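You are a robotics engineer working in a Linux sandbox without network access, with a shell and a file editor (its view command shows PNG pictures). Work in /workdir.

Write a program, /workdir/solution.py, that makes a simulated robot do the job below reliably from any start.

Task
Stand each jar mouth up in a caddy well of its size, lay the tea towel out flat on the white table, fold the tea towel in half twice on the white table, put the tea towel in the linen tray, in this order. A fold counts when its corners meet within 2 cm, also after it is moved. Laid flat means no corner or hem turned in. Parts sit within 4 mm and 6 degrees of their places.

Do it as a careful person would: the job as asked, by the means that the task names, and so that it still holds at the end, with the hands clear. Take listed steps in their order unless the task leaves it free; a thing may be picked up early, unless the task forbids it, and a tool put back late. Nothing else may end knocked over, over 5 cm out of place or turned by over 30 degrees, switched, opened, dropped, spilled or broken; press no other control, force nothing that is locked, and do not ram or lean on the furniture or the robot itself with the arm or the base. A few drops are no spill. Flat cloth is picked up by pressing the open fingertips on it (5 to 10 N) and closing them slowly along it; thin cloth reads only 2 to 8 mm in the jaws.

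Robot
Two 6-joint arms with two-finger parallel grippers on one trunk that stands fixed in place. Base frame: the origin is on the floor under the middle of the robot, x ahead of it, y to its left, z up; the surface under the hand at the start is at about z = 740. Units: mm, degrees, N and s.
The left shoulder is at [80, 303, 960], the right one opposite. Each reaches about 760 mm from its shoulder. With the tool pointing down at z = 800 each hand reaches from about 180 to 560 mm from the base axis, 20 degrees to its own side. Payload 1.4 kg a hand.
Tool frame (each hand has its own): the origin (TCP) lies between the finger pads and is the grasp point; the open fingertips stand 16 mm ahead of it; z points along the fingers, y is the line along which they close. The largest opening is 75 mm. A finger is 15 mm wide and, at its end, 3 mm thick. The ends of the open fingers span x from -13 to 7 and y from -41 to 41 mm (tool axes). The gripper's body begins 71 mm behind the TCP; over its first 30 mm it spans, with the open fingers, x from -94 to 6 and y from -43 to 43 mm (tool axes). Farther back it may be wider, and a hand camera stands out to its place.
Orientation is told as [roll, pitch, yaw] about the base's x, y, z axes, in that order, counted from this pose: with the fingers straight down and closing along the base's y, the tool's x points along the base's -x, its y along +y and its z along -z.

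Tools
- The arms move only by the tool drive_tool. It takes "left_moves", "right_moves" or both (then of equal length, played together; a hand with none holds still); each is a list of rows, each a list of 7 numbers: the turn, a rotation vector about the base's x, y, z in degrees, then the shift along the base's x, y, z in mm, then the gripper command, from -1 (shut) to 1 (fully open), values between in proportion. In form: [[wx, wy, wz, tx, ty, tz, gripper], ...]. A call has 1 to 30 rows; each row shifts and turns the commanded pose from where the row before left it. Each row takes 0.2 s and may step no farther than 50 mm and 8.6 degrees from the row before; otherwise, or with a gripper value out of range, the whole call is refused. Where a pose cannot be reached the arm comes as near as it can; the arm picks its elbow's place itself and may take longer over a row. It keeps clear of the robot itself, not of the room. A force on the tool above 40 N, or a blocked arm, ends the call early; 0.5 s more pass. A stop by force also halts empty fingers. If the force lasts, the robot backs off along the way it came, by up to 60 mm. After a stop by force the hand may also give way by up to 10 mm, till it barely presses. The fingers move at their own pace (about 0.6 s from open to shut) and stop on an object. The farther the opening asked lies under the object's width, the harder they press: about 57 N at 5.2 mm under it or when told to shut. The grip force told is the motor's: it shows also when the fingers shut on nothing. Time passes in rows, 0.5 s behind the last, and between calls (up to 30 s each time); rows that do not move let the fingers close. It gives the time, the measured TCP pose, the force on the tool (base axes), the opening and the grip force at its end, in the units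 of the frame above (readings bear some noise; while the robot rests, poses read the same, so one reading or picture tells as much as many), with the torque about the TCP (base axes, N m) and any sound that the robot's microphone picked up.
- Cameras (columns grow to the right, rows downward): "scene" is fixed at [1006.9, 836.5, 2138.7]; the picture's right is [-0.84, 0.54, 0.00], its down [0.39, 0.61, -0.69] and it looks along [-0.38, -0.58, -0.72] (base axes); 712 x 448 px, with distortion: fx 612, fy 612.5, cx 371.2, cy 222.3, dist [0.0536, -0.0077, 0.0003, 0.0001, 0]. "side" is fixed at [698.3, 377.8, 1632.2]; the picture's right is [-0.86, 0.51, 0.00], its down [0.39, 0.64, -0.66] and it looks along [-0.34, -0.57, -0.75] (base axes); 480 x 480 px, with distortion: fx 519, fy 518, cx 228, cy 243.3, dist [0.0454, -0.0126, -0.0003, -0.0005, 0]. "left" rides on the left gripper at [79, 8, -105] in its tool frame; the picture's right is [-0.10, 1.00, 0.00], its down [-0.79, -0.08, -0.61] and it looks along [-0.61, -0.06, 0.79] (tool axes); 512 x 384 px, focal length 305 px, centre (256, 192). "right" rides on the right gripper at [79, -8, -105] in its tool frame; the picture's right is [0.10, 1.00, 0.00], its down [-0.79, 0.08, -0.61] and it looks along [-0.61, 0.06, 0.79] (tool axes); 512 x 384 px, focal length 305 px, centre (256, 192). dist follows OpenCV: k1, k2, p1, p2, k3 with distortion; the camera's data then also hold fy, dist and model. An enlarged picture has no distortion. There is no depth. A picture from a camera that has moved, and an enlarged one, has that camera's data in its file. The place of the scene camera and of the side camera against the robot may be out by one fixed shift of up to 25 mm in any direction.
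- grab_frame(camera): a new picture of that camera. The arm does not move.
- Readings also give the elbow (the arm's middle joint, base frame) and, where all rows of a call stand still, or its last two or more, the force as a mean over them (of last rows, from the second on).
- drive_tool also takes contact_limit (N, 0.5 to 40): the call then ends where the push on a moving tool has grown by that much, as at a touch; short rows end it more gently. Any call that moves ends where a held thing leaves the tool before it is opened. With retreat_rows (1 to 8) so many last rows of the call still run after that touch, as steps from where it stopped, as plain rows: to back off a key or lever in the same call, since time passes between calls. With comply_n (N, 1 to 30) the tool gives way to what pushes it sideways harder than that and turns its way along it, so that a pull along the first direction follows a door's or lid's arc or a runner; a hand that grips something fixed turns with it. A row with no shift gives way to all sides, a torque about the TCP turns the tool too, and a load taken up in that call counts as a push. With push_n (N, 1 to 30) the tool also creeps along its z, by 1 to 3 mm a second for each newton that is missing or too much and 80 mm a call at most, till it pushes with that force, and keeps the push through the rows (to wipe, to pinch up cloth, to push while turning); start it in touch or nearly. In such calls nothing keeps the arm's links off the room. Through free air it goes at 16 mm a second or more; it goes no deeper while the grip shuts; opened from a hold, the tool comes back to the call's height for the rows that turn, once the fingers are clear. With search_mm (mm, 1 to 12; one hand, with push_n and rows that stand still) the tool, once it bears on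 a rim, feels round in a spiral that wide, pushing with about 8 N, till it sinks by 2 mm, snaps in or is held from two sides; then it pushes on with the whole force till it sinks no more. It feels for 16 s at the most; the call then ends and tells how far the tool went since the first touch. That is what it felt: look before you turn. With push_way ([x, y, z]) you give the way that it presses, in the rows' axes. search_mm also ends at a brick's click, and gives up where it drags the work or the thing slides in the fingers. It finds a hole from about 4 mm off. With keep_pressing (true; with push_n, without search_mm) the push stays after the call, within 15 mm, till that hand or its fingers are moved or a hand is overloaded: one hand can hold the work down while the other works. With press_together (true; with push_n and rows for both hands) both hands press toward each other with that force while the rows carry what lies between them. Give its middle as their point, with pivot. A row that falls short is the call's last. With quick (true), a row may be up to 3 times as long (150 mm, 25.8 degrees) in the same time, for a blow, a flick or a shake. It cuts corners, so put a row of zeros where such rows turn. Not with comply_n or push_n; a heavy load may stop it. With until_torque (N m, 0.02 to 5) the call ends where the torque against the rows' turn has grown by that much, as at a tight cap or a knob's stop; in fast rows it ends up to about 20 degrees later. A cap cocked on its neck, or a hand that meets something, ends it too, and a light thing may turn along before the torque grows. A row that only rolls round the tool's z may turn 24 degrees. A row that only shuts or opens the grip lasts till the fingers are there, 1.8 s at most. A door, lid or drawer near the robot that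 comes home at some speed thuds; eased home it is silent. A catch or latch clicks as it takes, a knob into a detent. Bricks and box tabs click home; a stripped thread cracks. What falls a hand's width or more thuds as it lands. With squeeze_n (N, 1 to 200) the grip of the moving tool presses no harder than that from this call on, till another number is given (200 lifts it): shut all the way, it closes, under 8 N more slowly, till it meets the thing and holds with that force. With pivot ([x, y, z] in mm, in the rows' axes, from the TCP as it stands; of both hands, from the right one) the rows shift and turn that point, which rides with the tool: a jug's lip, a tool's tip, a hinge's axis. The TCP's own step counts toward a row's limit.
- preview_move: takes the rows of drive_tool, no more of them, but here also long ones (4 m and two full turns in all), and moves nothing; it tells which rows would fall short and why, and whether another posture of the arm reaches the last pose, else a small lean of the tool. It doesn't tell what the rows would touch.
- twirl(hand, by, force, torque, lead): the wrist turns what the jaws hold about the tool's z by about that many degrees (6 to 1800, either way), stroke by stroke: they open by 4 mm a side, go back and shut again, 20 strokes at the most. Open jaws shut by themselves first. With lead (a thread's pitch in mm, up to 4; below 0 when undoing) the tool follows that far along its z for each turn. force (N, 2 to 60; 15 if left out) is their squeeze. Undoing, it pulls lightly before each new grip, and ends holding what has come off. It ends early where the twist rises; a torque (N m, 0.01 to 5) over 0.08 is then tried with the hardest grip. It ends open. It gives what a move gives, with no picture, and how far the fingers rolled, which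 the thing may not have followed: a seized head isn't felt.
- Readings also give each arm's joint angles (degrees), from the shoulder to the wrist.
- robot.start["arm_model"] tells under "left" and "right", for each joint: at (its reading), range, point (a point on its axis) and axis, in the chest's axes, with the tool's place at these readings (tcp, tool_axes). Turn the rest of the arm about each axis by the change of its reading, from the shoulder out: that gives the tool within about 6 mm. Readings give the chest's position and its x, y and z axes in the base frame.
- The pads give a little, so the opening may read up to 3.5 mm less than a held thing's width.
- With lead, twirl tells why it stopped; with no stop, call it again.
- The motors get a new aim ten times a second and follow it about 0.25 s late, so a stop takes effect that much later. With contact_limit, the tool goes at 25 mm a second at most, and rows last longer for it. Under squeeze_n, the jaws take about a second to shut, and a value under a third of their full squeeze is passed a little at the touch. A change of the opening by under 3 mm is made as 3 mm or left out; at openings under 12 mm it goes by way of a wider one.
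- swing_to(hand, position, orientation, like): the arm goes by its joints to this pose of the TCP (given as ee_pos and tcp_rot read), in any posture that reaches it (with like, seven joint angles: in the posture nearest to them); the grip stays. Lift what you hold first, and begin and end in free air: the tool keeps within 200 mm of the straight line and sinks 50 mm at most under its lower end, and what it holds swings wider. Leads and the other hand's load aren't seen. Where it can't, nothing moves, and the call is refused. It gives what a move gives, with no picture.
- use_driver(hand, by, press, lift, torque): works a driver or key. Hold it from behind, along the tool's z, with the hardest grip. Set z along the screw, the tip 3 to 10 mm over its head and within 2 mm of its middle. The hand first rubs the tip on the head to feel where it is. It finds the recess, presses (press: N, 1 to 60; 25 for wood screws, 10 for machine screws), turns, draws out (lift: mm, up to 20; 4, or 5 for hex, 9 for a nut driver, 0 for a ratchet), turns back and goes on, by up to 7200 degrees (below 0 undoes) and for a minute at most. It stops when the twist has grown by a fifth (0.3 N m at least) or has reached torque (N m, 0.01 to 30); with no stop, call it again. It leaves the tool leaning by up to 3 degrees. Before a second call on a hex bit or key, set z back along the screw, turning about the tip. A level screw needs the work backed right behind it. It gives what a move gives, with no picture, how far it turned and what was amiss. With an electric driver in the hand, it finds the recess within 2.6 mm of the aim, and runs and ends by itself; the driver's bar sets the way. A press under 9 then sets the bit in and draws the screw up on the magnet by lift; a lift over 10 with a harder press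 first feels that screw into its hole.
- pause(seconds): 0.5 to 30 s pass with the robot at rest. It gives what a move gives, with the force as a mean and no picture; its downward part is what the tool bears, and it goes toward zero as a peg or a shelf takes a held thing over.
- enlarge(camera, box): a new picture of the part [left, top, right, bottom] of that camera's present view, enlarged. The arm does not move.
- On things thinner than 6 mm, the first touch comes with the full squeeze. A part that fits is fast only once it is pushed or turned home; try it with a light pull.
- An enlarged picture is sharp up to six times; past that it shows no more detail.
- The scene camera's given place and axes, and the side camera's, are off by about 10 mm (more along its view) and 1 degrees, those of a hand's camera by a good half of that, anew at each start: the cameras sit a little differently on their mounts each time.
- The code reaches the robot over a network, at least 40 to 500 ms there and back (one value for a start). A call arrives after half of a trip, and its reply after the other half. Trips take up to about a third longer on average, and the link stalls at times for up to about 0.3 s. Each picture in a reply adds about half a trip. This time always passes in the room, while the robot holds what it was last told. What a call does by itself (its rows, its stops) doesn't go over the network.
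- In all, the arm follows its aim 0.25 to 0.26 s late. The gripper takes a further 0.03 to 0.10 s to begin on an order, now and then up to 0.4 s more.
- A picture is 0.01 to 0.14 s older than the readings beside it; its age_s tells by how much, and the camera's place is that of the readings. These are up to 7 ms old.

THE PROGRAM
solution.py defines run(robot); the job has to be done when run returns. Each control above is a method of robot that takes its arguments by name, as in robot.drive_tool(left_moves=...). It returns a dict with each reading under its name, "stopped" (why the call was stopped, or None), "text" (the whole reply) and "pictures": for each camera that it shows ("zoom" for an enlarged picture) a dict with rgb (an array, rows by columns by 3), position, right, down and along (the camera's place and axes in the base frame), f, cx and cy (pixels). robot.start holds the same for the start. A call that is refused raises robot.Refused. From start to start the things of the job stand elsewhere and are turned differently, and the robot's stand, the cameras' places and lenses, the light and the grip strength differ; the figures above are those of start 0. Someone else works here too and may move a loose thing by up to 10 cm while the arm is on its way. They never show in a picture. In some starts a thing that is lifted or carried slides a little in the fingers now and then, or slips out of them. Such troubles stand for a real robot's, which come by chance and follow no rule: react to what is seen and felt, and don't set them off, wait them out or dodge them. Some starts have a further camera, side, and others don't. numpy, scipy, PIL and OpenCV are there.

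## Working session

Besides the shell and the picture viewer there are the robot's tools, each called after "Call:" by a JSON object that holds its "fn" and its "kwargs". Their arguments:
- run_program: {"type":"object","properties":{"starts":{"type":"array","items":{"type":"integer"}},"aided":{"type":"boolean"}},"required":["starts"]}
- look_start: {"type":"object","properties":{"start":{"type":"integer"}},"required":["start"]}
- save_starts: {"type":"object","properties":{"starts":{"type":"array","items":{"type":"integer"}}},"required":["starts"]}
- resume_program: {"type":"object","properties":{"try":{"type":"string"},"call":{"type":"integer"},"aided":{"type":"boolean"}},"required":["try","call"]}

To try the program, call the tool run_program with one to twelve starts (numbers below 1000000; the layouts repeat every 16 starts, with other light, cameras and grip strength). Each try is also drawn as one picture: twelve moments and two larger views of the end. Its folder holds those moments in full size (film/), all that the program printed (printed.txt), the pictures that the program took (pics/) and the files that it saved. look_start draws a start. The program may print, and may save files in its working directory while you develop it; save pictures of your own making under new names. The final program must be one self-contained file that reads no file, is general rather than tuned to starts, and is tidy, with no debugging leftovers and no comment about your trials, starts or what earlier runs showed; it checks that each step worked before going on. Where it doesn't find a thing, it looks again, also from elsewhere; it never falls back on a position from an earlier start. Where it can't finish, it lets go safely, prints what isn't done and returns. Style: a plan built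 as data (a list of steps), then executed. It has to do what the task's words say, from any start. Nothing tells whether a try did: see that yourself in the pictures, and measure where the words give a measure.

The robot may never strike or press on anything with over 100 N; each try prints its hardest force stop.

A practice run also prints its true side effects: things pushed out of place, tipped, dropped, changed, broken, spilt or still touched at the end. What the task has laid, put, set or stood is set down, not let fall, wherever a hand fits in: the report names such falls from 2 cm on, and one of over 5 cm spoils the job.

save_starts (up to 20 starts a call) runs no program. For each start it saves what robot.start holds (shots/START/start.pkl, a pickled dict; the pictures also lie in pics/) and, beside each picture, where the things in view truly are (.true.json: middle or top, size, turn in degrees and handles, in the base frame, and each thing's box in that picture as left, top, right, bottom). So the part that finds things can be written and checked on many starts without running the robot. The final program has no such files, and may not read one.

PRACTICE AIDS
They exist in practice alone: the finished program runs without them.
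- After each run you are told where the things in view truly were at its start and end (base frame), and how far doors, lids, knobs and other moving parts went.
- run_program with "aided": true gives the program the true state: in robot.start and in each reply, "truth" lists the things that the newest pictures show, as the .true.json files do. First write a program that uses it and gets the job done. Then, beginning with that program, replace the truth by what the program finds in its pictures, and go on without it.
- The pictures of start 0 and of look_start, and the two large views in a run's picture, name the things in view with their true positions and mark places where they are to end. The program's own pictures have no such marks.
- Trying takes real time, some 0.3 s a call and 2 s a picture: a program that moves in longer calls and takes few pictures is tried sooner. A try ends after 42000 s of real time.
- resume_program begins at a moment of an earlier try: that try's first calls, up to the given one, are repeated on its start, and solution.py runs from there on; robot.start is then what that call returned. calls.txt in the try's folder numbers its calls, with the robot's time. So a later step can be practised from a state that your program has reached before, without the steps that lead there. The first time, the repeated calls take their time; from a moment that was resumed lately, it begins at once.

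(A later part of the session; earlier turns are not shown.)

```bash
cd /workdir && cp -r src dev/old/src_0600 && cat > /tmp/e.py <<'EOF'
import sys
sys.path.insert(0,'/workdir/dev'); from ed import *
F='74_towel_steps.py'
sub(F,("CREASE_ROLL, DRAG_COSTS = 14.0, ({70: 0, 30: 4, -10: 10}, {-70: 0})","CREASE_ROLL, DRAG_COSTS = 14.0, {70: 0, 30: 4, -70: 22}"),
 ("TRUE_CORNER, ALIGNED = 7.0, 11.0","TRUE_CORNER, ALIGNED = 7.5, 11.0"),
 ('''and a cost for crossed arms."""''','''and a cost for crossed arms and wide turns."""'''),
 ("    return pulls, np.exp(5 * (line @ unit(arms[0].base - arms[-1].base)).max())",
  "    twisting = np.exp((abs(turn) - 100 * DEG) / (5 * DEG)) * (len(arms) == 2)\n    return pulls, np.exp(5 * (line @ unit(arms[0].base - arms[-1].base)).max()) + twisting"))
between(F,"def corner_grip(","def tip_spreads(",'''def corner_grip(towel, corners, end, along, inward, depth):
    """Where and towards which side to pinch the end from which a hem runs `along`, and the true corner there, if any."""
    for corner in corners:
        hems = corner.hems[np.argsort(corner.hems @ -along)]
        if norm(corner.corner - end) < 30 and hems[0] @ along > 0.85:
            return at_height(corner.corner + [depth, GRIP_INWARD] @ hems, TABLE_Z), -hems[0], replace(corner, half=48)
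    x, y = np.array([along, inward]) @ (towel.points - end).T
    across = y[(abs(x - depth) < 8) & (y > -25)].min(initial=25) + GRIP_INWARD
    return end + across * inward + along * (x[(abs(y - across) < 6) & (x > -25)].min(initial=25) + depth), -along, None


def hem_spreads(station, towel, corners, hem, kind):
    """Ways to hang the towel from the ends of a straight stretch of its outline, and to lay it down."""
    along = unit(hem.end - hem.start)
    grips, outwards, marks = zip(*(corner_grip(towel, corners, end, way * along, left_of(along), kind.depth)
                                   for end, way in ((hem.start, 1), (hem.end, -1))))
    size = (TOWEL_LENGTH, TOWEL_WIDTH) if norm(hem.end - hem.start) > TOWEL_WIDTH + 15 else (TOWEL_WIDTH, TOWEL_LENGTH)
    options = lays(station, np.array(grips), outwards, unit(grips[1] - grips[0]), size, kind, size[0] - 2 * kind.depth + 25)
    for option in options:
        for pull, mark in zip(option.pulls, marks):
            pull.mark = mark
    return options


''')
between(F,"def spreads(","def middle_lines(",'''def spreads(station, towel, kind, true_corners, shunned, wanted):
    """Lists of ways to open the towel, the most promising first. They take it at the `wanted` points and not at the `shunned` ones."""
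    def count(points, ends):
        return sum((norm(points - end) < 75).sum() for end in ends)

    def cost(hem):
        ends = hem.start, hem.end
        return hem.flaw / 8 + 8 * min(count(shunned, [end]) for end in ends) - 12 * count(wanted, ends)

    hems = [hem for hem in towel.hems() if hem.alignment > 0.28 and 220 < norm(hem.end - hem.start) < 1.05 * TOWEL_LENGTH]
    yield [replace(option, cost=option.cost + cost(hem) + penalty) for hem in hems for drag, penalty in DRAG_COSTS.items()
           for option in hem_spreads(station, towel, true_corners, hem, replace(kind, drag=drag))]
    pairs = sorted(itertools.combinations(towel.tips(), 2), key=lambda pair: -norm(pair[0] - pair[1]))
    for tips in [pair for pair in pairs if not all(count(shunned, [tip]) for tip in pair)][:3] + [[tip] for tip in towel.tips()]:
        yield tip_spreads(station, towel, np.array(tips))


''')
between(F,"    def __init__(self, station):\n        self.station, self.held","    @cached_property\n    def towel",'''    def __init__(self, station):
        self.station, self.held, self.ways = station, np.zeros((0, 3)), np.zeros((1, 3))
        self.allowed_flaw, self.offset = TRUE_CORNER, 0.0

''')
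between(F,"    def true_corners(self):","    def is_folded(",'''    def corners(self):
        """The corners that lie flat on the table, and the places of those that do not; none unless the towel is nearly open."""
        found = single_corners(self.station, self.towel) if FLAT.fits(self.towel, slack=12) else []
        return ([corner for corner, flaw in found if flaw < self.allowed_flaw],
                np.reshape([corner.corner for corner, flaw in found if flaw >= self.allowed_flaw], (-1, 3)))

    def lies_flat(self):
        if not FLAT.fits(self.towel) or len(self.corners()[0]) < 4:
            return False
        self.ways = unit(sum(corner.pale for corner in self.corners()[0]))[None]
        return True

''')
sub(F,('''        self.held, station.room.towel = np.zeros((0, 3)), table_points(station.room.table)[:, :2]
''','''        repeats = min((norm(self.held - pull.track[0]) < 75).sum() for pull in haul.pulls.values())
        self.held, station.room.towel = np.zeros((0, 3)), table_points(station.room.table)[:, :2]
'''),
('''        self.held, self.ways = at_height([track[-1] for track in tracks], TABLE_Z), self.ways @ turn_about(2, -haul.turn)
''','''        self.held = at_height([track[-1] for track in tracks] * (repeats + 1), TABLE_Z)
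        self.ways = self.ways @ turn_about(2, -haul.turn)
'''),
('''            self.ways = np.vstack([self.ways, haul.lay])
''','''            self.ways = np.vstack([self.ways, haul.lay])
        return haul
'''),
('''as long as that helps.

        Returns the ledges that are left at the loose corners.
        """''','''as long as that helps."""'''),
('''                return ledges
''','''                self.offset = np.clip(sum(ledge.width * ledge.top.hems[0] for ledge in ledges) @ self.oblong.axes[:, 1], -12, 12)
                return
'''))
between(F,"    def spread(self):","    def stow(self):",'''    def spread(self):
        """A towel that lies in a heap with a straight outline is taken by its top layer every other time."""
        is_peeling = False
        for _ in range(12):
            if self.lies_flat():
                return
            true_corners, flawed = self.corners()
            self.allowed_flaw += 0.5 * FLAT.fits(self.towel)
            is_peeling = not is_peeling and self.towel.area < 0.62 * TOWEL_AREA and self.towel.raggedness < 30
            self.haul(spreads(self.station, self.towel, TOP_LAYER_PINCH if is_peeling else CORNER_PINCH, true_corners, self.held, flawed))
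        if not self.lies_flat():
            raise Trouble("the tea towel does not come to lie flat")

    def halve(self):
        for attempt in range(5):
            if self.lies_flat():
                self.fold(halvings, halving_cost, attempt)
        self.align(HALVED)

    def quarter(self):
        for attempt in range(6):
            if self.is_folded(HALVED, slack=18) and not self.fold(doublings, partial(doubling_cost, self.offset), attempt):
                self.align(HALVED)
        self.align(QUARTERED)

''')
F='70_towel_see.py'
sub(F,("50 * (0.85 - match)","50 * (0.75 - match)"),("fit[1] - 0.004 *","fit[1] - 0.006 *"))
between(F,"    def sharp_points(self):","    def hems(self):","")
s=open('/workdir/src/'+F).read(); i=s.index("@lru_cache(maxsize=1)\ndef single_corners")
s=s[:i]+'''@lru_cache(maxsize=1)
def single_corners(station, towel):
    """The four corners of the open towel, each with its flaw; those that are plainly turned in are not looked at."""
    found, corners = [], at_height(towel.corners, CLOTH_Z)
    for index in np.argsort(corners[:, 1]):
        hems = unit(corners[[index - 3, index - 1]] - corners[index])
        patch = Patch(corners[index], hems, hems.sum(axis=0))
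        found.append((patch, np.inf))
        if norm(towel.outline - patch.corner).min() < 22:
            with suppress(Trouble):
                found[-1] = see_corner(station, patch).single_layer()
    return found
'''
open('/workdir/src/'+F,'w').write(s)
sub('/workdir/dev/jr.py',("    tt=[t for t in robot.known.values() if t['name']=='white table'][0]; T=","    tt=[t for t in robot.known.values() if t['name']=='white table']\n    if not tt: return lambda p: np.array(p,float)\n    tt=tt[0]; T="))
sub('/workdir/dev/x_full.py',("trace('align',lambda r,*a:[round(l.width) for l in r],TowelWork)","trace('align',lambda r,w,*a:round(w.offset),TowelWork)"))
EOF
python3 /tmp/e.py; ls dev/x_full.py; cat dev/replay.py | head -40; cat dev/t35.py; grep -n "STEP\|FAILED" runs/091_start53/out.txt | head
```

```text
dev/x_full.py
from lg import *
class Replay:
    class Refused(Exception): pass
    def __init__(s,run): s.L=load(run); s.start=s.L[0][2]; s.n=0
    def __getattr__(s,name):
        def call(**k):
            s.n+=1; n,kk,r=s.L[s.n]; assert n==name,(s.n,n,name); return r
        return call
# replays the survey of logged runs: jars found against truth
import sys; sys.path.insert(0,'/workdir/dev')
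from replay import *; import sol,time
for run in sys.argv[1:]:
    R=Replay(run); st=sol.Station(R); sc=[]
    f=sol.fit_jar
    def g(*a):
        r=f(*a); sc.append((r[0].kind.name[0],r[0].foot[:2].round().astype(int).tolist(),round(float(r[1]),2))); return r
    sol.fit_jar=g; t=time.time()
    try: sol.survey(st)
    except (AssertionError,IndexError) as e: print('diverged',e)
    sol.fit_jar=f
    print(run,'%.0fs'%(time.time()-t),len(st.room.jars or []),[s[0]+str(s[2]) for s in sorted(sc,key=lambda s:-s[2])[:8]],flush=True)
1:[0 0s r0 c1] STEP find the things on the table
2:[48 82s r88 c6] STEP FAILED the linen tray is not in sight
3:[52 92s r97 c6] STEP find the things on the table
5:[102 181s r193 c14] STEP stand the jars in the caddy
31:[224 364s r441 c18] STEP lay the tea towel out flat
57:[327 657s r1731 c57] STEP FAILED the tea towel is not in sight
58:[331 670s r1786 c57] STEP lay the tea towel out flat
60:[353 715s r1982 c62] STEP FAILED the tea towel is not in sight
```

```bash
cd /workdir && python3 build.py x_full.py && cat dev/lg.py | head -30 && cat > dev/t85.py <<'EOF'
# replays the survey: table and tray scores
import sys; sys.path.insert(0,'/workdir/dev')
from replay import *; import sol,time,pickle
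import numpy as np, cv2
for run in sys.argv[1:]:
    R=Replay(run); st=sol.Station(R); out=[]
    ft,fy=sol.find_table,sol.find_tray
    def g(views,caddy):
        r=ft(views,caddy); print(run,'table',round(r[0],2),np.round(np.array(r[1])/[1,1,sol.DEG]),'views',[v.camera.name for v in views],flush=True)
        pickle.dump((views,caddy),open('/tmp/tb_%s_%d.pk'%(run,len(out)),'wb')); out.append(1); return r
    def h(views,table,caddy):
        r=fy(views,table,caddy); print(run,'tray',round(r[0],2),np.round(np.array(r[1])/[1,1,sol.DEG]),'table now',np.round(table.place/[1,1,sol.DEG]),'miss',st.calibration.misses.std().round(2),flush=True); return r
    sol.find_table,sol.find_tray=g,h
    for k in range(2):
        try: sol.survey(st); break
        except sol.Trouble as e:
            print('trouble',e); st.let_go(); st.park()
        except (AssertionError,IndexError) as e: print('diverged',e); break
    sol.find_table,sol.find_tray=ft,fy
EOF
python3 dev/t85.py 091_start53; head -c 1500 runs/091_start53/out.txt
```

```text
3508 lines
import pickle,cv2,numpy as np,glob,sys
sys.path.insert(0,'/workdir/dev')
np.set_printoptions(precision=2,suppress=True,linewidth=200)
def load(run,decode=True):
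    out=[]
    with open(f'/workdir/runs/{run}/log.pk','rb') as f:
        while True:
            try: n,k,r=pickle.load(f)
            except EOFError: break
            if decode:
                for p in r['pictures'].values(): p['rgb']=cv2.imdecode(p['rgb'],1)
            out.append((n,k,r))
    return out
def state(run):
    import sol
    S=pickle.load(open(f'/workdir/runs/{run}/state.pk','rb'))
    for vs in S[1:]:
        for v in vs:
            if not hasattr(v,'filled'): v.filled=(v.rgb.max(2)>0).astype(np.uint8) if not v.camera.arm else np.ones(v.rgb.shape[:2],np.uint8)
            v.refresh()
    return S
def to_mine(st,n):
    """rigid map truth->my frame from the caddy"""
    import truth,sol
    c=truth.things(n%16)[0]; T=sol.Landmark.caddy([*c['centre'][:2],np.radians(c['yaw']+90)])
    a=sol.bearing(st.room.caddy.middle)-sol.bearing(T.middle); R=sol.turn_about(2,a); d=st.room.caddy.middle-R@T.middle
    return lambda p:R@np.array(p,float)+d, a
ALL=[0,1,2,3,4,5,6,8,10,11,13,15]
def logviews(run,st):
    """all pictures of a run as Views under st's calibration"""
091_start53 table 0.46 [ 705. -169.   87.] views ['left', 'left', 'left', 'left', 'left', 'left', 'right', 'right', 'right', 'right', 'right', 'right', 'scene', 'side']
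091_start53 tray 0.28 [ 470. -245.  135.] table now [ 722. -162.   88.] miss 0.86
trouble the linen tray is not in sight
091_start53 table 0.5 [603. -91. 176.] views ['left', 'left', 'left', 'left', 'left', 'left', 'right', 'right', 'right', 'right', 'right', 'right', 'scene', 'side']
091_start53 tray 0.35 [ 339. -258.    0.] table now [559. -94. 176.] miss 0.72
[0 0s r0 c1] STEP find the things on the table
[48 82s r88 c6] STEP FAILED the linen tray is not in sight
[52 92s r97 c6] STEP find the things on the table
[102 181s r193 c14] SAVED step0 after call 102
[102 181s r193 c14] STEP stand the jars in the caddy
[102 181s r193 c15] next_transfer ('small', array([436.65, 108.22, 740.  ]), 0, 'left', array([ 20.  , -26.98, -33.82]), np.float64(16.6))
[118 212s r226 c15] check_grip SLID
[119 212s r227 c15] measure_caddy (array([-1.9, -0.6,  1.4]), 0.43)
[127 226s r251 c15] enter (np.True_, array([ -3.,  -3., -14.]), (array([ 325., -219.,  -20.]), 0, [435.0, 260.0], -91.0))
[128 228s r255 c15] seat (True, array([ -2.,  -2., -22.]), (array([ 325., -219.,  -20.]), 0, [435.0, 260.0], -91.0))
[132 234s r263 c15] run (array([ 325., -219.,  -20.]), 0, [435.0, 260.0], -91.0)
[132 234s r263 c16] next_transfer ('large', array([660.65,  17.47, 740.  ]), 3, 'left', array([ 50.  , -25.19, -39.2 ]), np.float64(14.3))
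[134 237s r267 c16] measure_jar (array([ 3.6, -2.2, -2.4]), 0.63)
[150 256s r290 c16] measure_caddy (array([ 0.4, -2.7, -3.6]), 0.51)
[160 272s r316 c16] measure_jar (array([-3.4,  2. , -0.8]), 0.56)
[160 272s r316 c16] check_grip SLID
[160 272s r316 c16] enter (np.True_, array([-10.,   2., -24.]), (array([  0.,   2., -24.]), 1, [431.0, 258.0], -92.0))
[161 275s r321 c16] seat (True, array([ -6.,   1., -25.]), (array([  0.,  -0., -23.]), 1, [431.0, 259.0], -91.0))
[165 280s r327 c16] run (array([  1.,  -0., -24.]), 0, [431.0, 259.0], -9
```

```bash
cd /workdir && cat > dev/t86.py <<'EOF'
import sys; sys.path.insert(0,'/workdir/dev')
import sol,pickle,numpy as np,cv2
from sol import *
ims=[]
for f in sys.argv[1:]:
    views,caddy=pickle.load(open(f,'rb'))
    g=Grid(caddy.middle,1150,4)
    im=np.ascontiguousarray(np.clip(np.dstack([g.merge(views,TABLE_Z,lambda c:c[...,k]) for k in (2,1,0)]),0,255).astype(np.uint8))
    sc,pl=find_table(views,caddy); T=Landmark.table(pl)
    cv2.polylines(im,[g.to_cells(T.corners).astype(np.int32)],True,(0,0,255),1)
    cv2.circle(im,tuple(g.to_cells(np.zeros(3)).astype(int).tolist()),5,(0,255,0),-1)
    ims.append(im)
cv2.imwrite('view/a.png',np.hstack(ims))
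EOF
python3 dev/t86.py /tmp/tb_091_start53_0.pk /tmp/tb_091_start53_1.pk; grep -n "TABLE_HALF" src/00_head.py; python3 - <<'EOF'
import sys; sys.path.insert(0,'/workdir/dev')
import truth,json,glob
for n in range(16):
    fs=glob.glob(f'/workdir/shots/{n}/pics/*scene*.true.json')
    if not fs: continue
    T=json.load(open(fs[0])); T=T if isinstance(T,list) else T.get('things',T)
    print(n,[(t['name'],t.get('top',t.get('centre'))[:2],t.get('yaw')) for t in T if t['name'] in('white table','jar caddy','linen tray')])
EOF
```

```text
0 [('jar caddy', [533.0, -22.0], -138.0), ('linen tray', [26.0, -528.0], -135.0)]
1 [('jar caddy', [563.0, 397.0], -108.0), ('white table', [542.0, -35.0], 90.0), ('linen tray', [442.0, -355.0], -90.0)]
2 [('jar caddy', [388.0, 342.0], 92.0), ('white table', [492.0, -35.0], 90.0), ('linen tray', [392.0, -355.0], -90.0)]
3 [('jar caddy', [454.0, 357.0], 86.0), ('white table', [542.0, -35.0], 90.0), ('linen tray', [442.0, -355.0], -90.0)]
4 [('jar caddy', [452.0, 300.0], -90.0), ('white table', [542.0, -85.0], 90.0)]
5 [('jar caddy', [436.0, 262.0], -91.0), ('white table', [492.0, -135.0], 90.0), ('linen tray', [392.0, -455.0], -90.0)]
6 [('jar caddy', [455.0, 346.0], 117.0), ('white table', [492.0, -85.0], 90.0), ('linen tray', [392.0, -405.0], -90.0)]
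7 [('jar caddy', [360.0, 380.0], -68.0), ('white table', [492.0, -85.0], 90.0), ('linen tray', [392.0, -405.0], -90.0)]
8 [('jar caddy', [425.0, 351.0], -107.0), ('white table', [492.0, -85.0], 90.0), ('linen tray', [392.0, -405.0], -90.0)]
9 [('jar caddy', [341.0, 380.0], -100.0), ('white table', [442.0, -35.0], 90.0), ('linen tray', [342.0, -355.0], -90.0)]
10 [('jar caddy', [369.0, 406.0], -54.0), ('white table', [492.0, -35.0], 90.0), ('linen tray', [392.0, -355.0], -90.0)]
11 [('jar caddy', [423.0, 720.0], -101.0), ('white table', [542.0, 265.0], 90.0), ('linen tray', [442.0, -55.0], -90.0)]
12 [('jar caddy', [451.0, 399.0], 128.0), ('white table', [442.0, -35.0], 90.0), ('linen tray', [342.0, -355.0], -90.0)]
13 [('jar caddy', [608.0, -57.0], -145.0), ('white table', [358.0, -408.0], 45.0), ('linen tray', [61.0, -564.0], -135.0)]
14 [('jar caddy', [445.0, 368.0], -95.0), ('white table', [492.0, -35.0], 90.0), ('linen tray', [392.0, -355.0], -90.0)]
15 [('jar caddy', [320.0, 333.0], 52.0), ('white table', [392.0, -135.0], 90.0), ('linen tray', [292.0, -455.0], -90.0)]
```

View /workdir/view/a.png

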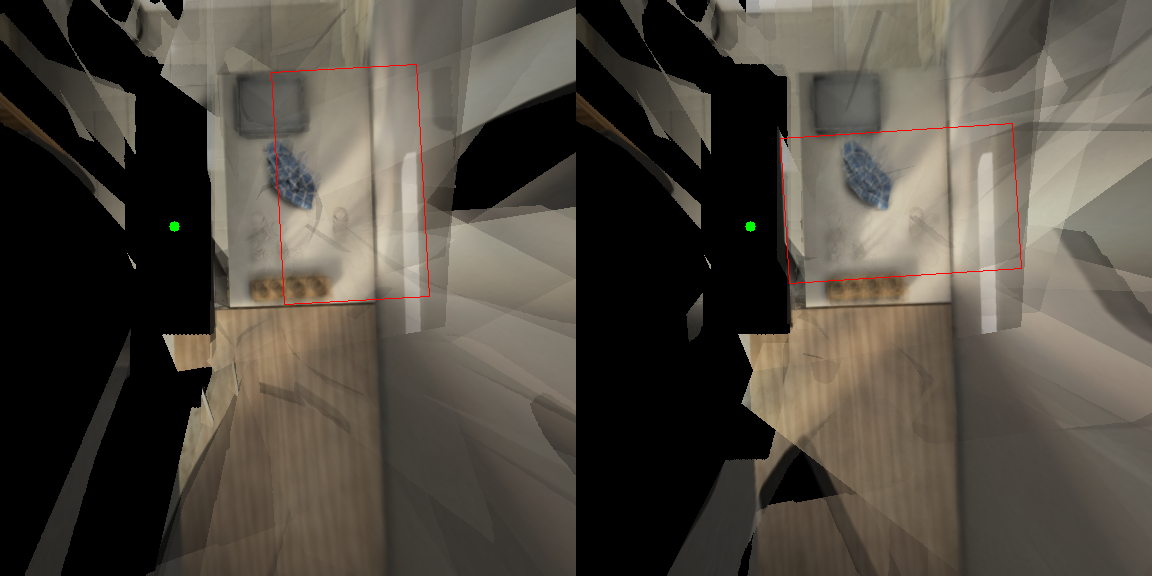

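```bash
cd /workdir && ls runs | awk -F_ '{print $1}' | uniq -c | awk '$1>=4' | tr '\n' ' '; cat > dev/t87.py <<'EOF'
# dumps the views handed to find_table
import sys; sys.path.insert(0,'/workdir/dev')
from replay import *; import sol,time,pickle,os
import numpy as np, cv2
os.makedirs('/tmp/tb',exist_ok=True)
class Stop(Exception): pass
for run in sys.argv[1:]:
    R=Replay(run); st=sol.Station(R); t=time.time()
    def g(views,caddy):
        pickle.dump((views,caddy),open('/tmp/tb/%s.pk'%run,'wb')); raise Stop
    sol.find_table=g
    try: sol.survey(st)
    except Stop: print(run,'ok %.0f'%(time.time()-t),st.calibration.misses.std().round(2),flush=True)
    except Exception as e: print(run,'diverged',repr(e)[:60],flush=True)
EOF
(python3 dev/t87.py $(ls runs | grep '^091_') > /tmp/a.txt 2>&1 &) ; python3 dev/t87.py $(ls runs | grep '^076_'); sleep 5; cat /tmp/a.txt
```

```text
      4 003      12 006       6 007       6 008      12 009      10 010      10 019      10 026      12 076      12 091 076_start32 ok 2 0.55
076_start33 ok 2 0.83
076_start34 ok 2 0.63
076_start35 ok 2 0.56
076_start36 ok 2 0.77
076_start37 ok 2 0.53
076_start38 ok 2 0.52
076_start39 ok 2 0.58
076_start40 ok 2 0.61
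076_start43 ok 2 0.61
076_start45 ok 2 0.74
076_start47 ok 2 0.71
091_start49 ok 2 0.82
091_start50 ok 2 0.6
091_start51 ok 2 0.6
091_start52 ok 2 0.66
091_start53 ok 2 0.61
091_start54 ok 2 0.52
091_start55 ok 2 0.55
091_start56 ok 3 0.77
091_start57 ok 2 0.48
091_start58 ok 2 0.53
091_start59 ok 2 0.64
091_start60 ok 2 0.8
```

```bash
cd /workdir && python3 dev/t87.py $(ls runs | grep '^026_\|^019_\|^010_') | tr '\n' ';'; echo; sed -n 1,60p src/00_head.py | grep -n "TABLE\|TRAY\|TRUNK"; grep -n "TABLE_HALF\|TRAY_HALF" src/35_calib.py src/30_view.py src/45_room.py| head; cat dev/truth.py
```

```text
010_start0 ok 2 0.42;010_start1 ok 2 0.8;010_start11 ok 2 0.72;010_start12 ok 2 0.73;010_start2 ok 2 0.67;010_start5 diverged IndexError('list index out of range');010_start6 diverged IndexError('list index out of range');010_start7 ok 2 0.63;010_start8 ok 2 0.62;010_start9 ok 2 0.47;019_start0 ok 2 0.41;
22:TABLE_Z = 740.0
src/35_calib.py:5:TABLE_HALF = np.array([465.0, 290.0])
src/35_calib.py:6:TRAY_HALF, TRAY_TOP, TRAY_FLOOR = np.array([127.5, 107.5]), TABLE_Z + 25, TABLE_Z + 4
src/35_calib.py:51:        return cls(place, TABLE_HALF, TABLE_Z, [rectangle_outline(TABLE_HALF, TABLE_Z, 14, (0, 0.4, 0.6))])
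src/35_calib.py:55:        rim = rectangle_outline(TRAY_HALF, TRAY_TOP, 7, (0.3, 0.4, 0.3), inset=18, is_rim=True)
src/35_calib.py:56:        return cls(place, TRAY_HALF, TRAY_TOP, [rim])
src/45_room.py:38:        return TABLE_HALF[1] - (points - self.table.middle) @ away
import json,pickle
def things(i):
    seen={}
    for c in ['scene','side','right','left']:
        try: L=json.load(open(f'/workdir/shots/{i}/pics/000_{c}.true.json'))['things']
        except FileNotFoundError: continue
        for t in L:
            t.pop('box',None)
            seen[json.dumps(t)]=t
    return list(seen.values())
if __name__=='__main__':
  for i in range(16):
    d=pickle.load(open(f'shots/{i}/start.pkl','rb'))
    print('==',i,d['right_ee_pos'],d['left_ee_pos'],d['pictures']['scene']['position'], d['pictures']['side']['position'])
    for t in things(i):
        if 'centre' not in t: print('  ??',t)
        elif 'jar' in t['name'] and 'caddy' not in t['name']: print('  ',t['name'][:5],t['centre'],t['size'][1:],t['tilt'],end=';')
        elif 'towel' in t['name']: print('\n   towel',t['centre'],t['own_corners'],t['top_z'],t['lies_open'])
        else: print('  ',*list(t.values())[:4])Traceback (most recent call last):
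  File "/workdir/dev/t87.py", line 8, in <module>
    R=Replay(run); st=sol.Station(R); t=time.time()
  File "/workdir/dev/replay.py", line 4, in __init__
    def __init__(s,run): s.L=load(run); s.start=s.L[0][2]; s.n=0
                             ~~~~^^^^^
  File "/workdir/dev/lg.py", line 6, in load
    with open(f'/workdir/runs/{run}/log.pk','rb') as f:
         ~~~~^^^^^^^^^^^^^^^^^^^^^^^^^^^^^^^^^^^^
FileNotFoundError: [Errno 2] No such file or directory: '/workdir/runs/019_start11/log.pk'
```

```bash
cd /workdir && python3 dev/t87.py $(ls -d runs/026_*/log.pk runs/019_*/log.pk | cut -d/ -f2) | tr '\n' ';'; cat > dev/t88.py <<'EOF'
import sys; sys.path.insert(0,'/workdir/dev')
import sol,pickle,glob,truth,numpy as np,cv2,os
from sol import *
from multiprocessing import Pool
cv2.setNumThreads(1)
def true_table(n):
    T=[t for t in truth.things(n%16) if t['name']=='white table']
    return np.array([*T[0]['top'][:2],T[0]['yaw']*DEG]) if T else np.array([323.,-372,45*DEG])
def merged(grid,views,prior):
    total=weight=0.
    for view in views:
        scale=grid.cell*view.focal/max(view.position[2]-TABLE_Z,200)
        c=grid.map(view,blur(view.rgb,max(.6,.25*scale)),TABLE_Z)
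        st=unit(view.position-at_height(grid.points,TABLE_Z))[...,2]
        sh=np.float32(cv2.erode(np.uint8(grid.shown(view,TABLE_Z)),disc(2))*st)
        yield sh,np.log(c[...,1:].mean(axis=2)+20)
def edges(shade,eps):
    s=np.array(np.gradient(blur(shade,.8))[::-1]); return s/(np.hypot(*s)+eps)
def one(f):
    views,caddy=pickle.load(open(f,'rb')); n=int(f.split('start')[1][:-3]); T=true_table(n)
    grid=Grid(caddy.middle,1150,8); L=list(merged(grid,views,0)); W=sum(s for s,_ in L)
    near=norm(grid.points-caddy.middle[:2])<norm(TABLE_HALF)+80; d=norm(grid.points-T[:2]); out=[]
    for eps,prior,neg in VARS:
        sl=np.float32(sum(s*edges(x,eps) for s,x in L)/(W+prior))
        def ev(nrm):
            e=-np.tensordot(nrm,sl,1); return np.maximum(e,-neg*e) if neg else e
        a=best_rectangle(grid,ev,TABLE_HALF,near&(d<60)); b=best_rectangle(grid,ev,TABLE_HALF,near&(d>=90))
        out.append((a[0],b[0]))
    return os.path.basename(f)[:-3],out
VARS=eval(sys.argv[1])
with Pool(2) as p: R=p.map(one,sorted(glob.glob('/tmp/tb/*.pk')))
M=np.array([o for _,o in R]); ratio=M[...,0]/M[...,1]
for k,v in enumerate(VARS):
    o=np.argsort(ratio[:,k])[:5]
    print(v,'median %.2f'%np.median(ratio[:,k]),'true min %.2f'%M[:,k,0].min(),[(R[i][0][2:].replace('_start','.'),round(ratio[i,k],2)) for i in o])
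EOF
time python3 dev/t88.py "[(.04,.2,0),(.04,1.,0),(.015,.2,0),(.015,1.,0),(.015,1.,.5),(.015,2.5,0)]"
```

```text
019_start0 ok 2 0.41;019_start5 ok 2 0.53;019_start7 ok 2 0.61;(0.04, 0.2, 0) median 1.40 true min 0.37 [('1.53', np.float64(0.81)), ('6.39', np.float64(1.18)), ('0.7', np.float64(1.21)), ('9.0', np.float64(1.22)), ('0.0', np.float64(1.22))]
(0.04, 1.0, 0) median 1.39 true min 0.34 [('1.53', np.float64(0.83)), ('0.7', np.float64(1.21)), ('1.52', np.float64(1.22)), ('9.7', np.float64(1.23)), ('6.39', np.float64(1.24))]
(0.015, 0.2, 0) median 1.34 true min 0.43 [('1.53', np.float64(0.79)), ('9.0', np.float64(1.11)), ('0.0', np.float64(1.12)), ('6.39', np.float64(1.12)), ('6.32', np.float64(1.17))]
(0.015, 1.0, 0) median 1.34 true min 0.37 [('1.53', np.float64(0.79)), ('9.0', np.float64(1.17)), ('0.0', np.float64(1.17)), ('6.39', np.float64(1.18)), ('1.52', np.float64(1.2))]
(0.015, 1.0, 0.5) median 1.21 true min 0.59 [('0.8', np.float64(1.11)), ('0.7', np.float64(1.12)), ('9.7', np.float64(1.12)), ('1.49', np.float64(1.13)), ('1.53', np.float64(1.14))]
(0.015, 2.5, 0) median 1.33 true min 0.33 [('1.53', np.float64(0.8)), ('1.52', np.float64(1.18)), ('0.12', np.float64(1.21)), ('6.39', np.float64(1.21)), ('0.7', np.float64(1.21))]ls: cannot access 'runs/026_*/log.pk': No such file or directory

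real	2m5.783s
user	3m26.549s
sys	0m1.774s
```

```bash
cd /workdir && cat > /tmp/e.py <<'EOF'
import sys
sys.path.insert(0,'/workdir/dev'); from ed import *
F='40_find.py'
sub(F,('''    """The score and place of the oblong whose sides have most `evidence(outward normal)`."""
    middle, size = (len(allowed) - 1) / 2, allowed.shape
''','''    """The score and place of the oblong whose sides have most `evidence(outward normal)`, its middle in `allowed(axes)`."""
    middle, size = (len(grid.points) - 1) / 2, grid.points.shape[:2]
'''),
('''        axes, score = turn_about(2, degrees * DEG)[:2, :2], 0
        for axis, way in itertools.product((0, 1), (1, -1)):
''','''        axes, score = turn_about(2, degrees * DEG)[:2, :2], 0
        middles = cv2.warpAffine(np.float32(allowed(axes)), warp, size)
        for axis, way in itertools.product((0, 1), (1, -1)) if middles.any() else ():
'''),
("cv2.minMaxLoc(score * cv2.warpAffine(np.float32(allowed), warp, size))","cv2.minMaxLoc(score * middles)"),
('''    return best_rectangle(grid, lambda normal: lines, TRAY_HALF - 2, table.outside(grid.points) < -30)''',
'''    on_table = table.outside(grid.points) < -30
    return best_rectangle(grid, lambda normal: lines, TRAY_HALF - 2, lambda axes: on_table)'''))
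between(F,"def find_table(","def find_tray(",'''def find_table(views, caddy):
    """The white table is the oblong under the caddy and the blue towel that has a long side before the robot.

    It is mostly brighter than what lies round it.
    """
    def evidence(normal):
        fall = -np.tensordot(normal, slopes, 1)
        return np.maximum(fall, -0.4 * fall)

    def allowed(axes):
        at_caddy, at_towel, at_robot = (abs((point - grid.points) @ axes) - TABLE_HALF for point in (caddy.middle[:2], towel, 0))
        return (at_caddy.max(axis=-1) < 80) & (at_towel.max(axis=-1) < -60) & (at_robot[..., 0] < 0) & (at_robot[..., 1] > 30)

    grid = Grid(caddy.middle, 1150, 8)
    slopes = grid.merge(views, TABLE_Z, lambda colours: edge_directions(np.log(colours[..., 1:].mean(axis=2) + 20)))
    tint = blur(grid.merge(views, TABLE_Z, lambda colours: np.log(colours + 20) @ [-1, 0, 1]), 5)
    towel = grid.points.reshape(-1, 2)[np.where(norm(grid.points) < 750, tint, -9).argmax()]
    return best_rectangle(grid, evidence, TABLE_HALF, allowed)


''')
EOF
python3 /tmp/e.py; python3 build.py x_full.py; cat > dev/t88.py <<'EOF'
import sys; sys.path.insert(0,'/workdir/dev')
import sol,pickle,glob,truth,numpy as np,cv2,os
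from sol import *
from multiprocessing import Pool
cv2.setNumThreads(1)
def true_table(n):
    T=[t for t in truth.things(n%16) if t['name']=='white table']
    return np.array([*T[0]['top'][:2],T[0]['yaw']*DEG]) if T else np.array([323.,-372,45*DEG])
def one(f):
    views,caddy=pickle.load(open(f,'rb')); n=int(f.split('start')[1][:-3]); T=true_table(n); out=[]
    def br(grid,ev,half,allowed):
        d=norm(grid.points-T[:2]); cl=dict(zip(allowed.__code__.co_freevars,[c.cell_contents for c in allowed.__closure__]))
        tw=[t for t in truth.things(n%16) if 'towel' in t['name']]
        a=best_rectangle(grid,ev,half,lambda ax:allowed(ax)&(d<60)); b=best_rectangle(grid,ev,half,lambda ax:allowed(ax)&(d>=90))
        return a[0],b[0],norm(cl['towel']-tw[0]['centre'][:2]) if tw else -1
    sol.best_rectangle=br
    return os.path.basename(f)[:-3],sol.find_table(views,caddy)
with Pool(2) as p: R=p.map(one,sorted(glob.glob('/tmp/tb/*.pk')))
print(' '.join('%s %.2f/%.2f d%.0f;'%(n[2:].replace('_start','.'),*r) for n,r in sorted(R,key=lambda r:r[1][0]/r[1][1])))
EOF
time python3 dev/t88.py
```

```text
3522 linesTraceback (most recent call last):
  File "/workdir/dev/t88.py", line 19, in <module>
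    print(' '.join('%s %.2f/%.2f d%.0f;'%(n[2:].replace('_start','.'),*r) for n,r in sorted(R,key=lambda r:r[1][0]/r[1][1])))
                                                                                     ~~~~~~^^^^^^^^^^^^^^^^^^^^^^^^^^^^^^^^
  File "/workdir/dev/t88.py", line 19, in <lambda>
    print(' '.join('%s %.2f/%.2f d%.0f;'%(n[2:].replace('_start','.'),*r) for n,r in sorted(R,key=lambda r:r[1][0]/r[1][1])))
                                                                                                           ~~~~~~~^~~~~~~~
ZeroDivisionError: float division by zero

real	1m28.899s
user	2m27.632s
sys	0m3.001s
```

```bash
cd /workdir && sed -i 's|r\[1\]\[0\]/r\[1\]\[1\]|r[1][0]/(r[1][1]+1e-3)|' dev/t88.py && python3 dev/t88.py
```

```text
6.45 0.00/0.00 d773; 0.7 0.68/0.59 d68; 0.8 0.66/0.56 d8; 9.7 0.68/0.59 d64; 1.53 0.60/0.51 d55; 1.52 0.76/0.63 d15; 1.49 0.70/0.59 d21; 6.35 0.72/0.59 d17; 0.1 0.74/0.60 d15; 1.51 0.77/0.63 d22; 6.36 0.73/0.59 d46; 0.12 0.68/0.55 d43; 6.40 0.73/0.57 d20; 9.5 0.82/0.65 d38; 1.56 0.70/0.55 d15; 6.32 0.70/0.54 d29; 6.37 0.72/0.56 d31; 6.39 0.71/0.55 d42; 1.57 0.68/0.52 d35; 6.33 0.73/0.56 d21; 1.50 0.79/0.61 d37; 6.47 0.63/0.48 d4; 0.9 0.76/0.58 d38; 0.0 0.69/0.52 d21; 9.0 0.69/0.52 d20; 1.55 0.73/0.55 d33; 6.43 0.73/0.55 d12; 1.54 0.78/0.59 d27; 6.34 0.82/0.62 d41; 0.2 0.79/0.60 d10; 6.38 0.81/0.60 d7; 1.60 0.71/0.52 d33; 0.11 0.72/0.52 d16; 1.59 0.75/0.54 d7; 1.58 0.81/0.57 d30;
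```

```bash
cd /workdir && sed -i 's/    sc,pl=find_table(views,caddy); T=Landmark.table(pl)/    sc,pl=find_table(views,caddy); T=Landmark.table(pl or [0,0,0])/' dev/t86.py && python3 dev/t86.py /tmp/tb/076_start45.pk /tmp/tb/010_start7.pk
```

```text
(no output)
```

View /workdir/view/a.png

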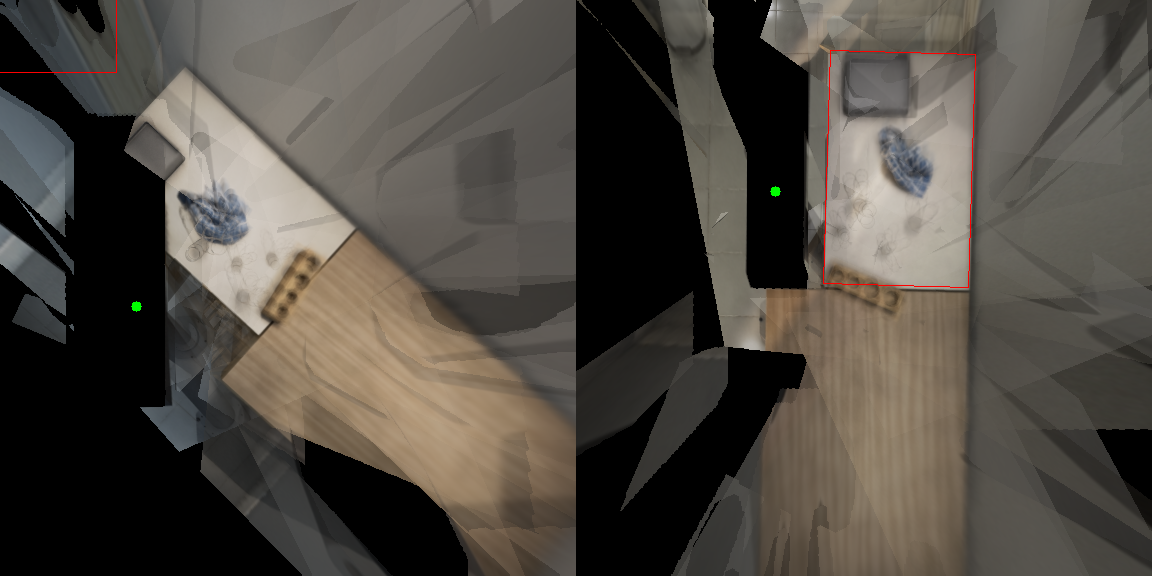

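```bash
cd /workdir && cat > /tmp/e.py <<'EOF'
import sys
sys.path.insert(0,'/workdir/dev'); from ed import *
sub('40_find.py',('''    tint = blur(grid.merge(views, TABLE_Z, lambda colours: np.log(colours + 20) @ [-1, 0, 1]), 5)
    towel = grid.points.reshape(-1, 2)[np.where(norm(grid.points) < 750, tint, -9).argmax()]
''','''    tint = grid.merge(views, TABLE_Z, lambda colours: np.log(colours + 20) @ [-1, 0, 1])
    in_front = (norm(grid.points) < 800) & (grid.points[..., 0] > 120)
    towel = grid.points[in_front][(blur(tint, 5) - blur(tint, 20))[in_front].argmax()]
'''))
sub('55_survey.py',("clarity < 0.35","clarity < 0.45"))
EOF
python3 /tmp/e.py; python3 build.py x_full.py; python3 dev/t88.py; sed -i "s/,'views',\[v.camera.name for v in views\]//; s/        pickle.dump((views,caddy).*; return r/        return r/" dev/t85.py; (python3 dev/t85.py $(ls runs | grep '^091_') > /tmp/a.txt 2>&1 &) ; python3 dev/t85.py $(ls runs | grep '^076_') 2>&1 | grep -v "table 0"; sleep 20; grep -v "table 0" /tmp/a.txt
```

```text
3523 lines
0.7 0.68/0.59 d68; 0.8 0.66/0.56 d19; 9.7 0.68/0.59 d67; 1.53 0.60/0.51 d29; 1.52 0.76/0.63 d24; 1.49 0.70/0.59 d27; 6.35 0.72/0.59 d23; 0.1 0.74/0.60 d21; 1.51 0.77/0.63 d22; 6.45 0.67/0.55 d17; 6.36 0.73/0.59 d51; 0.12 0.68/0.55 d43; 6.40 0.73/0.57 d20; 9.5 0.82/0.65 d42; 1.56 0.70/0.55 d19; 6.32 0.70/0.54 d39; 6.37 0.72/0.56 d42; 6.39 0.71/0.55 d42; 1.57 0.68/0.52 d35; 6.33 0.73/0.56 d21; 1.50 0.79/0.61 d54; 6.47 0.63/0.48 d16; 0.9 0.76/0.58 d45; 0.0 0.69/0.52 d29; 9.0 0.69/0.52 d29; 1.55 0.73/0.55 d44; 6.43 0.73/0.55 d9; 1.54 0.78/0.59 d27; 6.34 0.82/0.62 d46; 0.2 0.79/0.60 d23; 6.38 0.81/0.60 d23; 1.60 0.71/0.52 d50; 0.11 0.72/0.52 d16; 1.59 0.75/0.54 d12; 1.58 0.81/0.57 d37;
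076_start32 tray 0.69 [  16. -526.  137.] table now [ 316. -369.   45.] miss 1.06
076_start33 tray 0.76 [ 452. -348.    0.] table now [548. -24.  91.] miss 1.02
076_start34 tray 0.86 [ 397. -356.    0.] table now [493. -32.  91.] miss 0.93
076_start35 tray 0.81 [ 454. -344.    0.] table now [546. -20.  92.] miss 0.95
076_start36 tray 0.7 [ 443. -414.    0.] table now [543. -82.  90.] miss 1.22
076_start37 tray 0.78 [ 376. -476.  177.] table now [ 492. -157.   87.] miss 0.87
076_start38 tray 0.8 [ 407. -402.    2.] table now [496. -71.  92.] miss 0.84
076_start39 tray 0.8 [ 406. -402.    2.] table now [495. -71.  92.] miss 0.97
076_start40 tray 0.68 [ 398. -405.    0.] table now [494. -77.  92.] miss 1.05
076_start43 tray 0.82 [434. -73.   0.] table now [546. 251.  89.] miss 0.91
076_start45 tray 0.79 [  24. -566.  131.] table now [ 330. -424.   41.] miss 1.0
076_start47 tray 0.76 [ 293. -461.    0.] table now [ 393. -137.   90.] miss 0.88
091_start49 tray 0.79 [ 451. -350.    0.] table now [547. -26.  91.] miss 1.09
091_start50 tray 0.82 [ 397. -356.    2.] table now [495. -28.  91.] miss 0.92
091_start51 tray 0.89 [ 456. -347.    4.] table now [547. -20.  92.] miss 1.03
091_start52 tray 0.87 [ 441. -411.    0.] table now [541. -83.  90.] miss 1.17
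diverged (46, 'grab_frame', 'drive_tool')
091_start54 tray 0.8 [ 406. -403.    2.] table now [496. -72.  92.] miss 0.91
091_start55 tray 0.83 [ 402. -401.    2.] table now [496. -74.  92.] miss 0.98
091_start56 tray 0.72 [ 404. -405.    2.] table now [494. -78.  92.] miss 1.08
091_start57 tray 0.75 [ 333. -364.    0.] table now [441. -40.  89.] miss 0.78
091_start58 tray 0.81 [ 412. -339.    2.] table now [497. -13.  93.] miss 0.79
091_start59 tray 0.83 [433. -68. 179.] table now [543. 254.  89.] miss 0.89
091_start60 tray 0.8 [ 335. -356.    0.] table now [435. -28.  90.] miss 0.96
```

```bash
cd /workdir && cat > /tmp/e.py <<'EOF'
import sys
sys.path.insert(0,'/workdir/dev'); from ed import *
sub('55_survey.py',("def locate_tray(station, views):","def locate_tray(station, views, least_clarity=0.3):"),("    if clarity < 0.3:\n","    if clarity < least_clarity:\n"),
("    locate_tray(station, views)\n","    locate_tray(station, views, 0.5)\n"))
EOF
python3 /tmp/e.py; python3 build.py x_full.py; ls runs/091_start54/*.pk | tr '\n' ' '; cat > dev/t89.py <<'EOF'
import sys; sys.path.insert(0,'/workdir/dev')
import sol,pickle,numpy as np,time
from sol import *
st,_=pickle.load(open(sys.argv[1],'rb'))
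R=st.room; print(R.table.place, R.caddy.place, R.tray.place)
for x,y in ((420,0),(460,0)):
  for yaw in (0,30,45,60,75,90,105,120,135,150):
    ax=turn_about(2,yaw*DEG); c=np.array([x,y,TABLE_Z])+np.array([[1,1,0],[-1,1,0],[-1,-1,0],[1,-1,0]])*[194,155,0]@ax.T
    ob=Oblong(c,np.array([ax[:,0]+ax[:,1]])/1.41); t=time.time()
    opts=sorted(halvings(st,ob)); h=best_haul(st,opts[:10],enough=2)
    gap=R.open_table(rectangle_outline(ob.half,0,40,None,0).points@ob.axes.T+ob.middle).min()
    print(x,y,'long side at',yaw,'gap %.0f'%gap,'opt %.0f'%opts[0].cost,sol.show_haul(h) if h else None,'%.0fs'%(time.time()-t),flush=True)
EOF
python3 dev/t89.py runs/091_start54/step2.pk
```

```text
3523 lines
runs/091_start54/log.pk runs/091_start54/step0.pk runs/091_start54/step1.pk runs/091_start54/step2.pk runs/091_start54/step3.pk runs/091_start54/t179.pk runs/091_start54/t204.pk runs/091_start54/t238.pk runs/091_start54/t280.pk runs/091_start54/t319.pk runs/091_start54/t341.pk runs/091_start54/t360.pk runs/091_start54/t379.pk runs/091_start54/t398.pk runs/091_start54/t438.pk runs/091_start54/t473.pk runs/091_start54/t506.pk [495.67017036 -72.27783378   1.60174035] [443.2433246  353.07951224  -2.61527147] [ 4.06173372e+02 -4.03297959e+02  3.18725100e-02]Traceback (most recent call last):
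  File "/workdir/dev/t89.py", line 12, in <module>
    print(x,y,'long side at',yaw,'gap %.0f'%gap,'opt %.0f'%opts[0].cost,sol.show_haul(h) if h else None,'%.0fs'%(time.time()-t),flush=True)
                                                                        ^^^^^^^^^^^^^
AttributeError: module 'sol' has no attribute 'show_haul'
```

```bash
cd /workdir && sed -i "s/sol.show_haul(h) if h else None/('c%.1f turn %.0f'%(h.cost,h.turn\/DEG),[(p.arm.name[0],p.track[0,:2].astype(int).tolist(),p.track[-1,:2].astype(int).tolist()) for p in h.pulls.values()]) if h else None/" dev/t89.py && python3 dev/t89.py runs/091_start54/step2.pk
```

```text
[495.67017036 -72.27783378   1.60174035] [443.2433246  353.07951224  -2.61527147] [ 4.06173372e+02 -4.03297959e+02  3.18725100e-02]
420 0 long side at 0 gap 18 opt 2 ('c1.0 turn 0', [('r', [420, -137], [552, -140]), ('l', [420, 137], [552, 155])]) 3s
420 0 long side at 30 gap -13 opt 3 ('c1.0 turn -30', [('r', [488, -118], [552, -140]), ('l', [351, 118], [552, 155])]) 3s
420 0 long side at 45 gap -11 opt 6 ('c1.3 turn -35', [('r', [516, -96], [577, -164]), ('l', [323, 96], [526, 126])]) 3s
420 0 long side at 60 gap -3 opt 9 ('c3.9 turn -50', [('r', [538, -68], [577, -164]), ('l', [301, 68], [526, 126])]) 3s
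420 0 long side at 75 gap 20 opt 13 None 22s
420 0 long side at 90 gap 53 opt 21 None 22s
420 0 long side at 105 gap 21 opt 14 ('c13.9 turn 75', [('l', [552, 35], [314, 152]), ('r', [287, -35], [314, -143])]) 10s
420 0 long side at 120 gap -12 opt 9 ('c12.9 turn 50', [('r', [301, -68], [525, -152]), ('l', [538, 68], [576, 139])]) 4s
420 0 long side at 135 gap -29 opt 6 ('c2.0 turn 45', [('r', [323, -96], [552, -140]), ('l', [516, 96], [552, 155])]) 3s
420 0 long side at 150 gap -30 opt 3 ('c1.0 turn 30', [('r', [351, -118], [552, -140]), ('l', [488, 118], [552, 155])]) 3s
460 0 long side at 0 gap 58 opt 2 ('c1.0 turn 0', [('r', [460, -137], [552, -140]), ('l', [460, 137], [552, 155])]) 3s
460 0 long side at 30 gap 27 opt 3 ('c1.1 turn -30', [('r', [528, -118], [552, -140]), ('l', [391, 118], [552, 155])]) 3s
460 0 long side at 45 gap 29 opt 6 ('c1.5 turn -35', [('r', [556, -96], [577, -164]), ('l', [363, 96], [526, 126])]) 3s
460 0 long side at 60 gap 37 opt 9 ('c2.3 turn -50', [('r', [578, -68], [577, -164]), ('l', [341, 68], [526, 126])]) 3s
460 0 long side at 75 gap 27 opt 14 None 13s
460 0 long side at 90 gap 53 opt 23 None 12s
460 0 long side at 105 gap 61 opt 14 None 13s
460 0 long side at 120 gap 28 opt 9 ('c8.3 turn 50', [('r', [341, -68], [525, -152]), ('l', [578, 68], [576, 139])]) 4s
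460 0 long side at 135 gap 11 opt 6 ('c1.8 turn 45', [('r', [363, -96], [552, -140]), ('l', [556, 96], [552, 155])]) 3s
460 0 long side at 150 gap 10 opt 3 ('c1.0 turn 30', [('r', [391, -118], [552, -140]), ('l', [528, 118], [552, 155])]) 3s
```

```bash
cd /workdir && sed -i 's/^TIME_CAP=3000/TIME_CAP=4500/' dev/x_full.py && python3 build.py x_smoke.py && timeout 500 python3 dev/fake.py 1 runs/026_start1/t325.pk; tail -n 12 /tmp/fake_start1/out.txt | cut -c1-260; python3 build.py x_full.py
```

```text
3504 lines
[8 9s r1 c2] see_towel ('t008', 'area 0.62 seen 1.00 rag 12', 'sides', array([234., 321., 227., 321.]), 'true', [149, 194, 144, 116, 76, 291], array([ 5., 15., 59.,  1.]), 'err', array([116., 162.,  85.,  67.]), 0.24)
[8 9s r1 c2] False False [[0. 0. 0.]]
Traceback (most recent call last):
  File "/workdir/solution.py", line 3367, in run
    try: experiment(SPY)
         ~~~~~~~~~~^^^^^
  File "/workdir/solution.py", line 3497, in experiment
    say(FLAT.fits(w.towel),w.lies_flat(),w.ways); w.haul(spreads(st,w.towel,w.true_corners(),w.held)); w.haul([tip_spreads(st,w.towel,np.array(w.towel.tips()[:2]))])
                                                                            ^^^^^^^^^^^^^^
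AttributeError: 'TowelWork' object has no attribute 'true_corners'

[8 9s r1 c2] END maxrss 243
3523 lines
```

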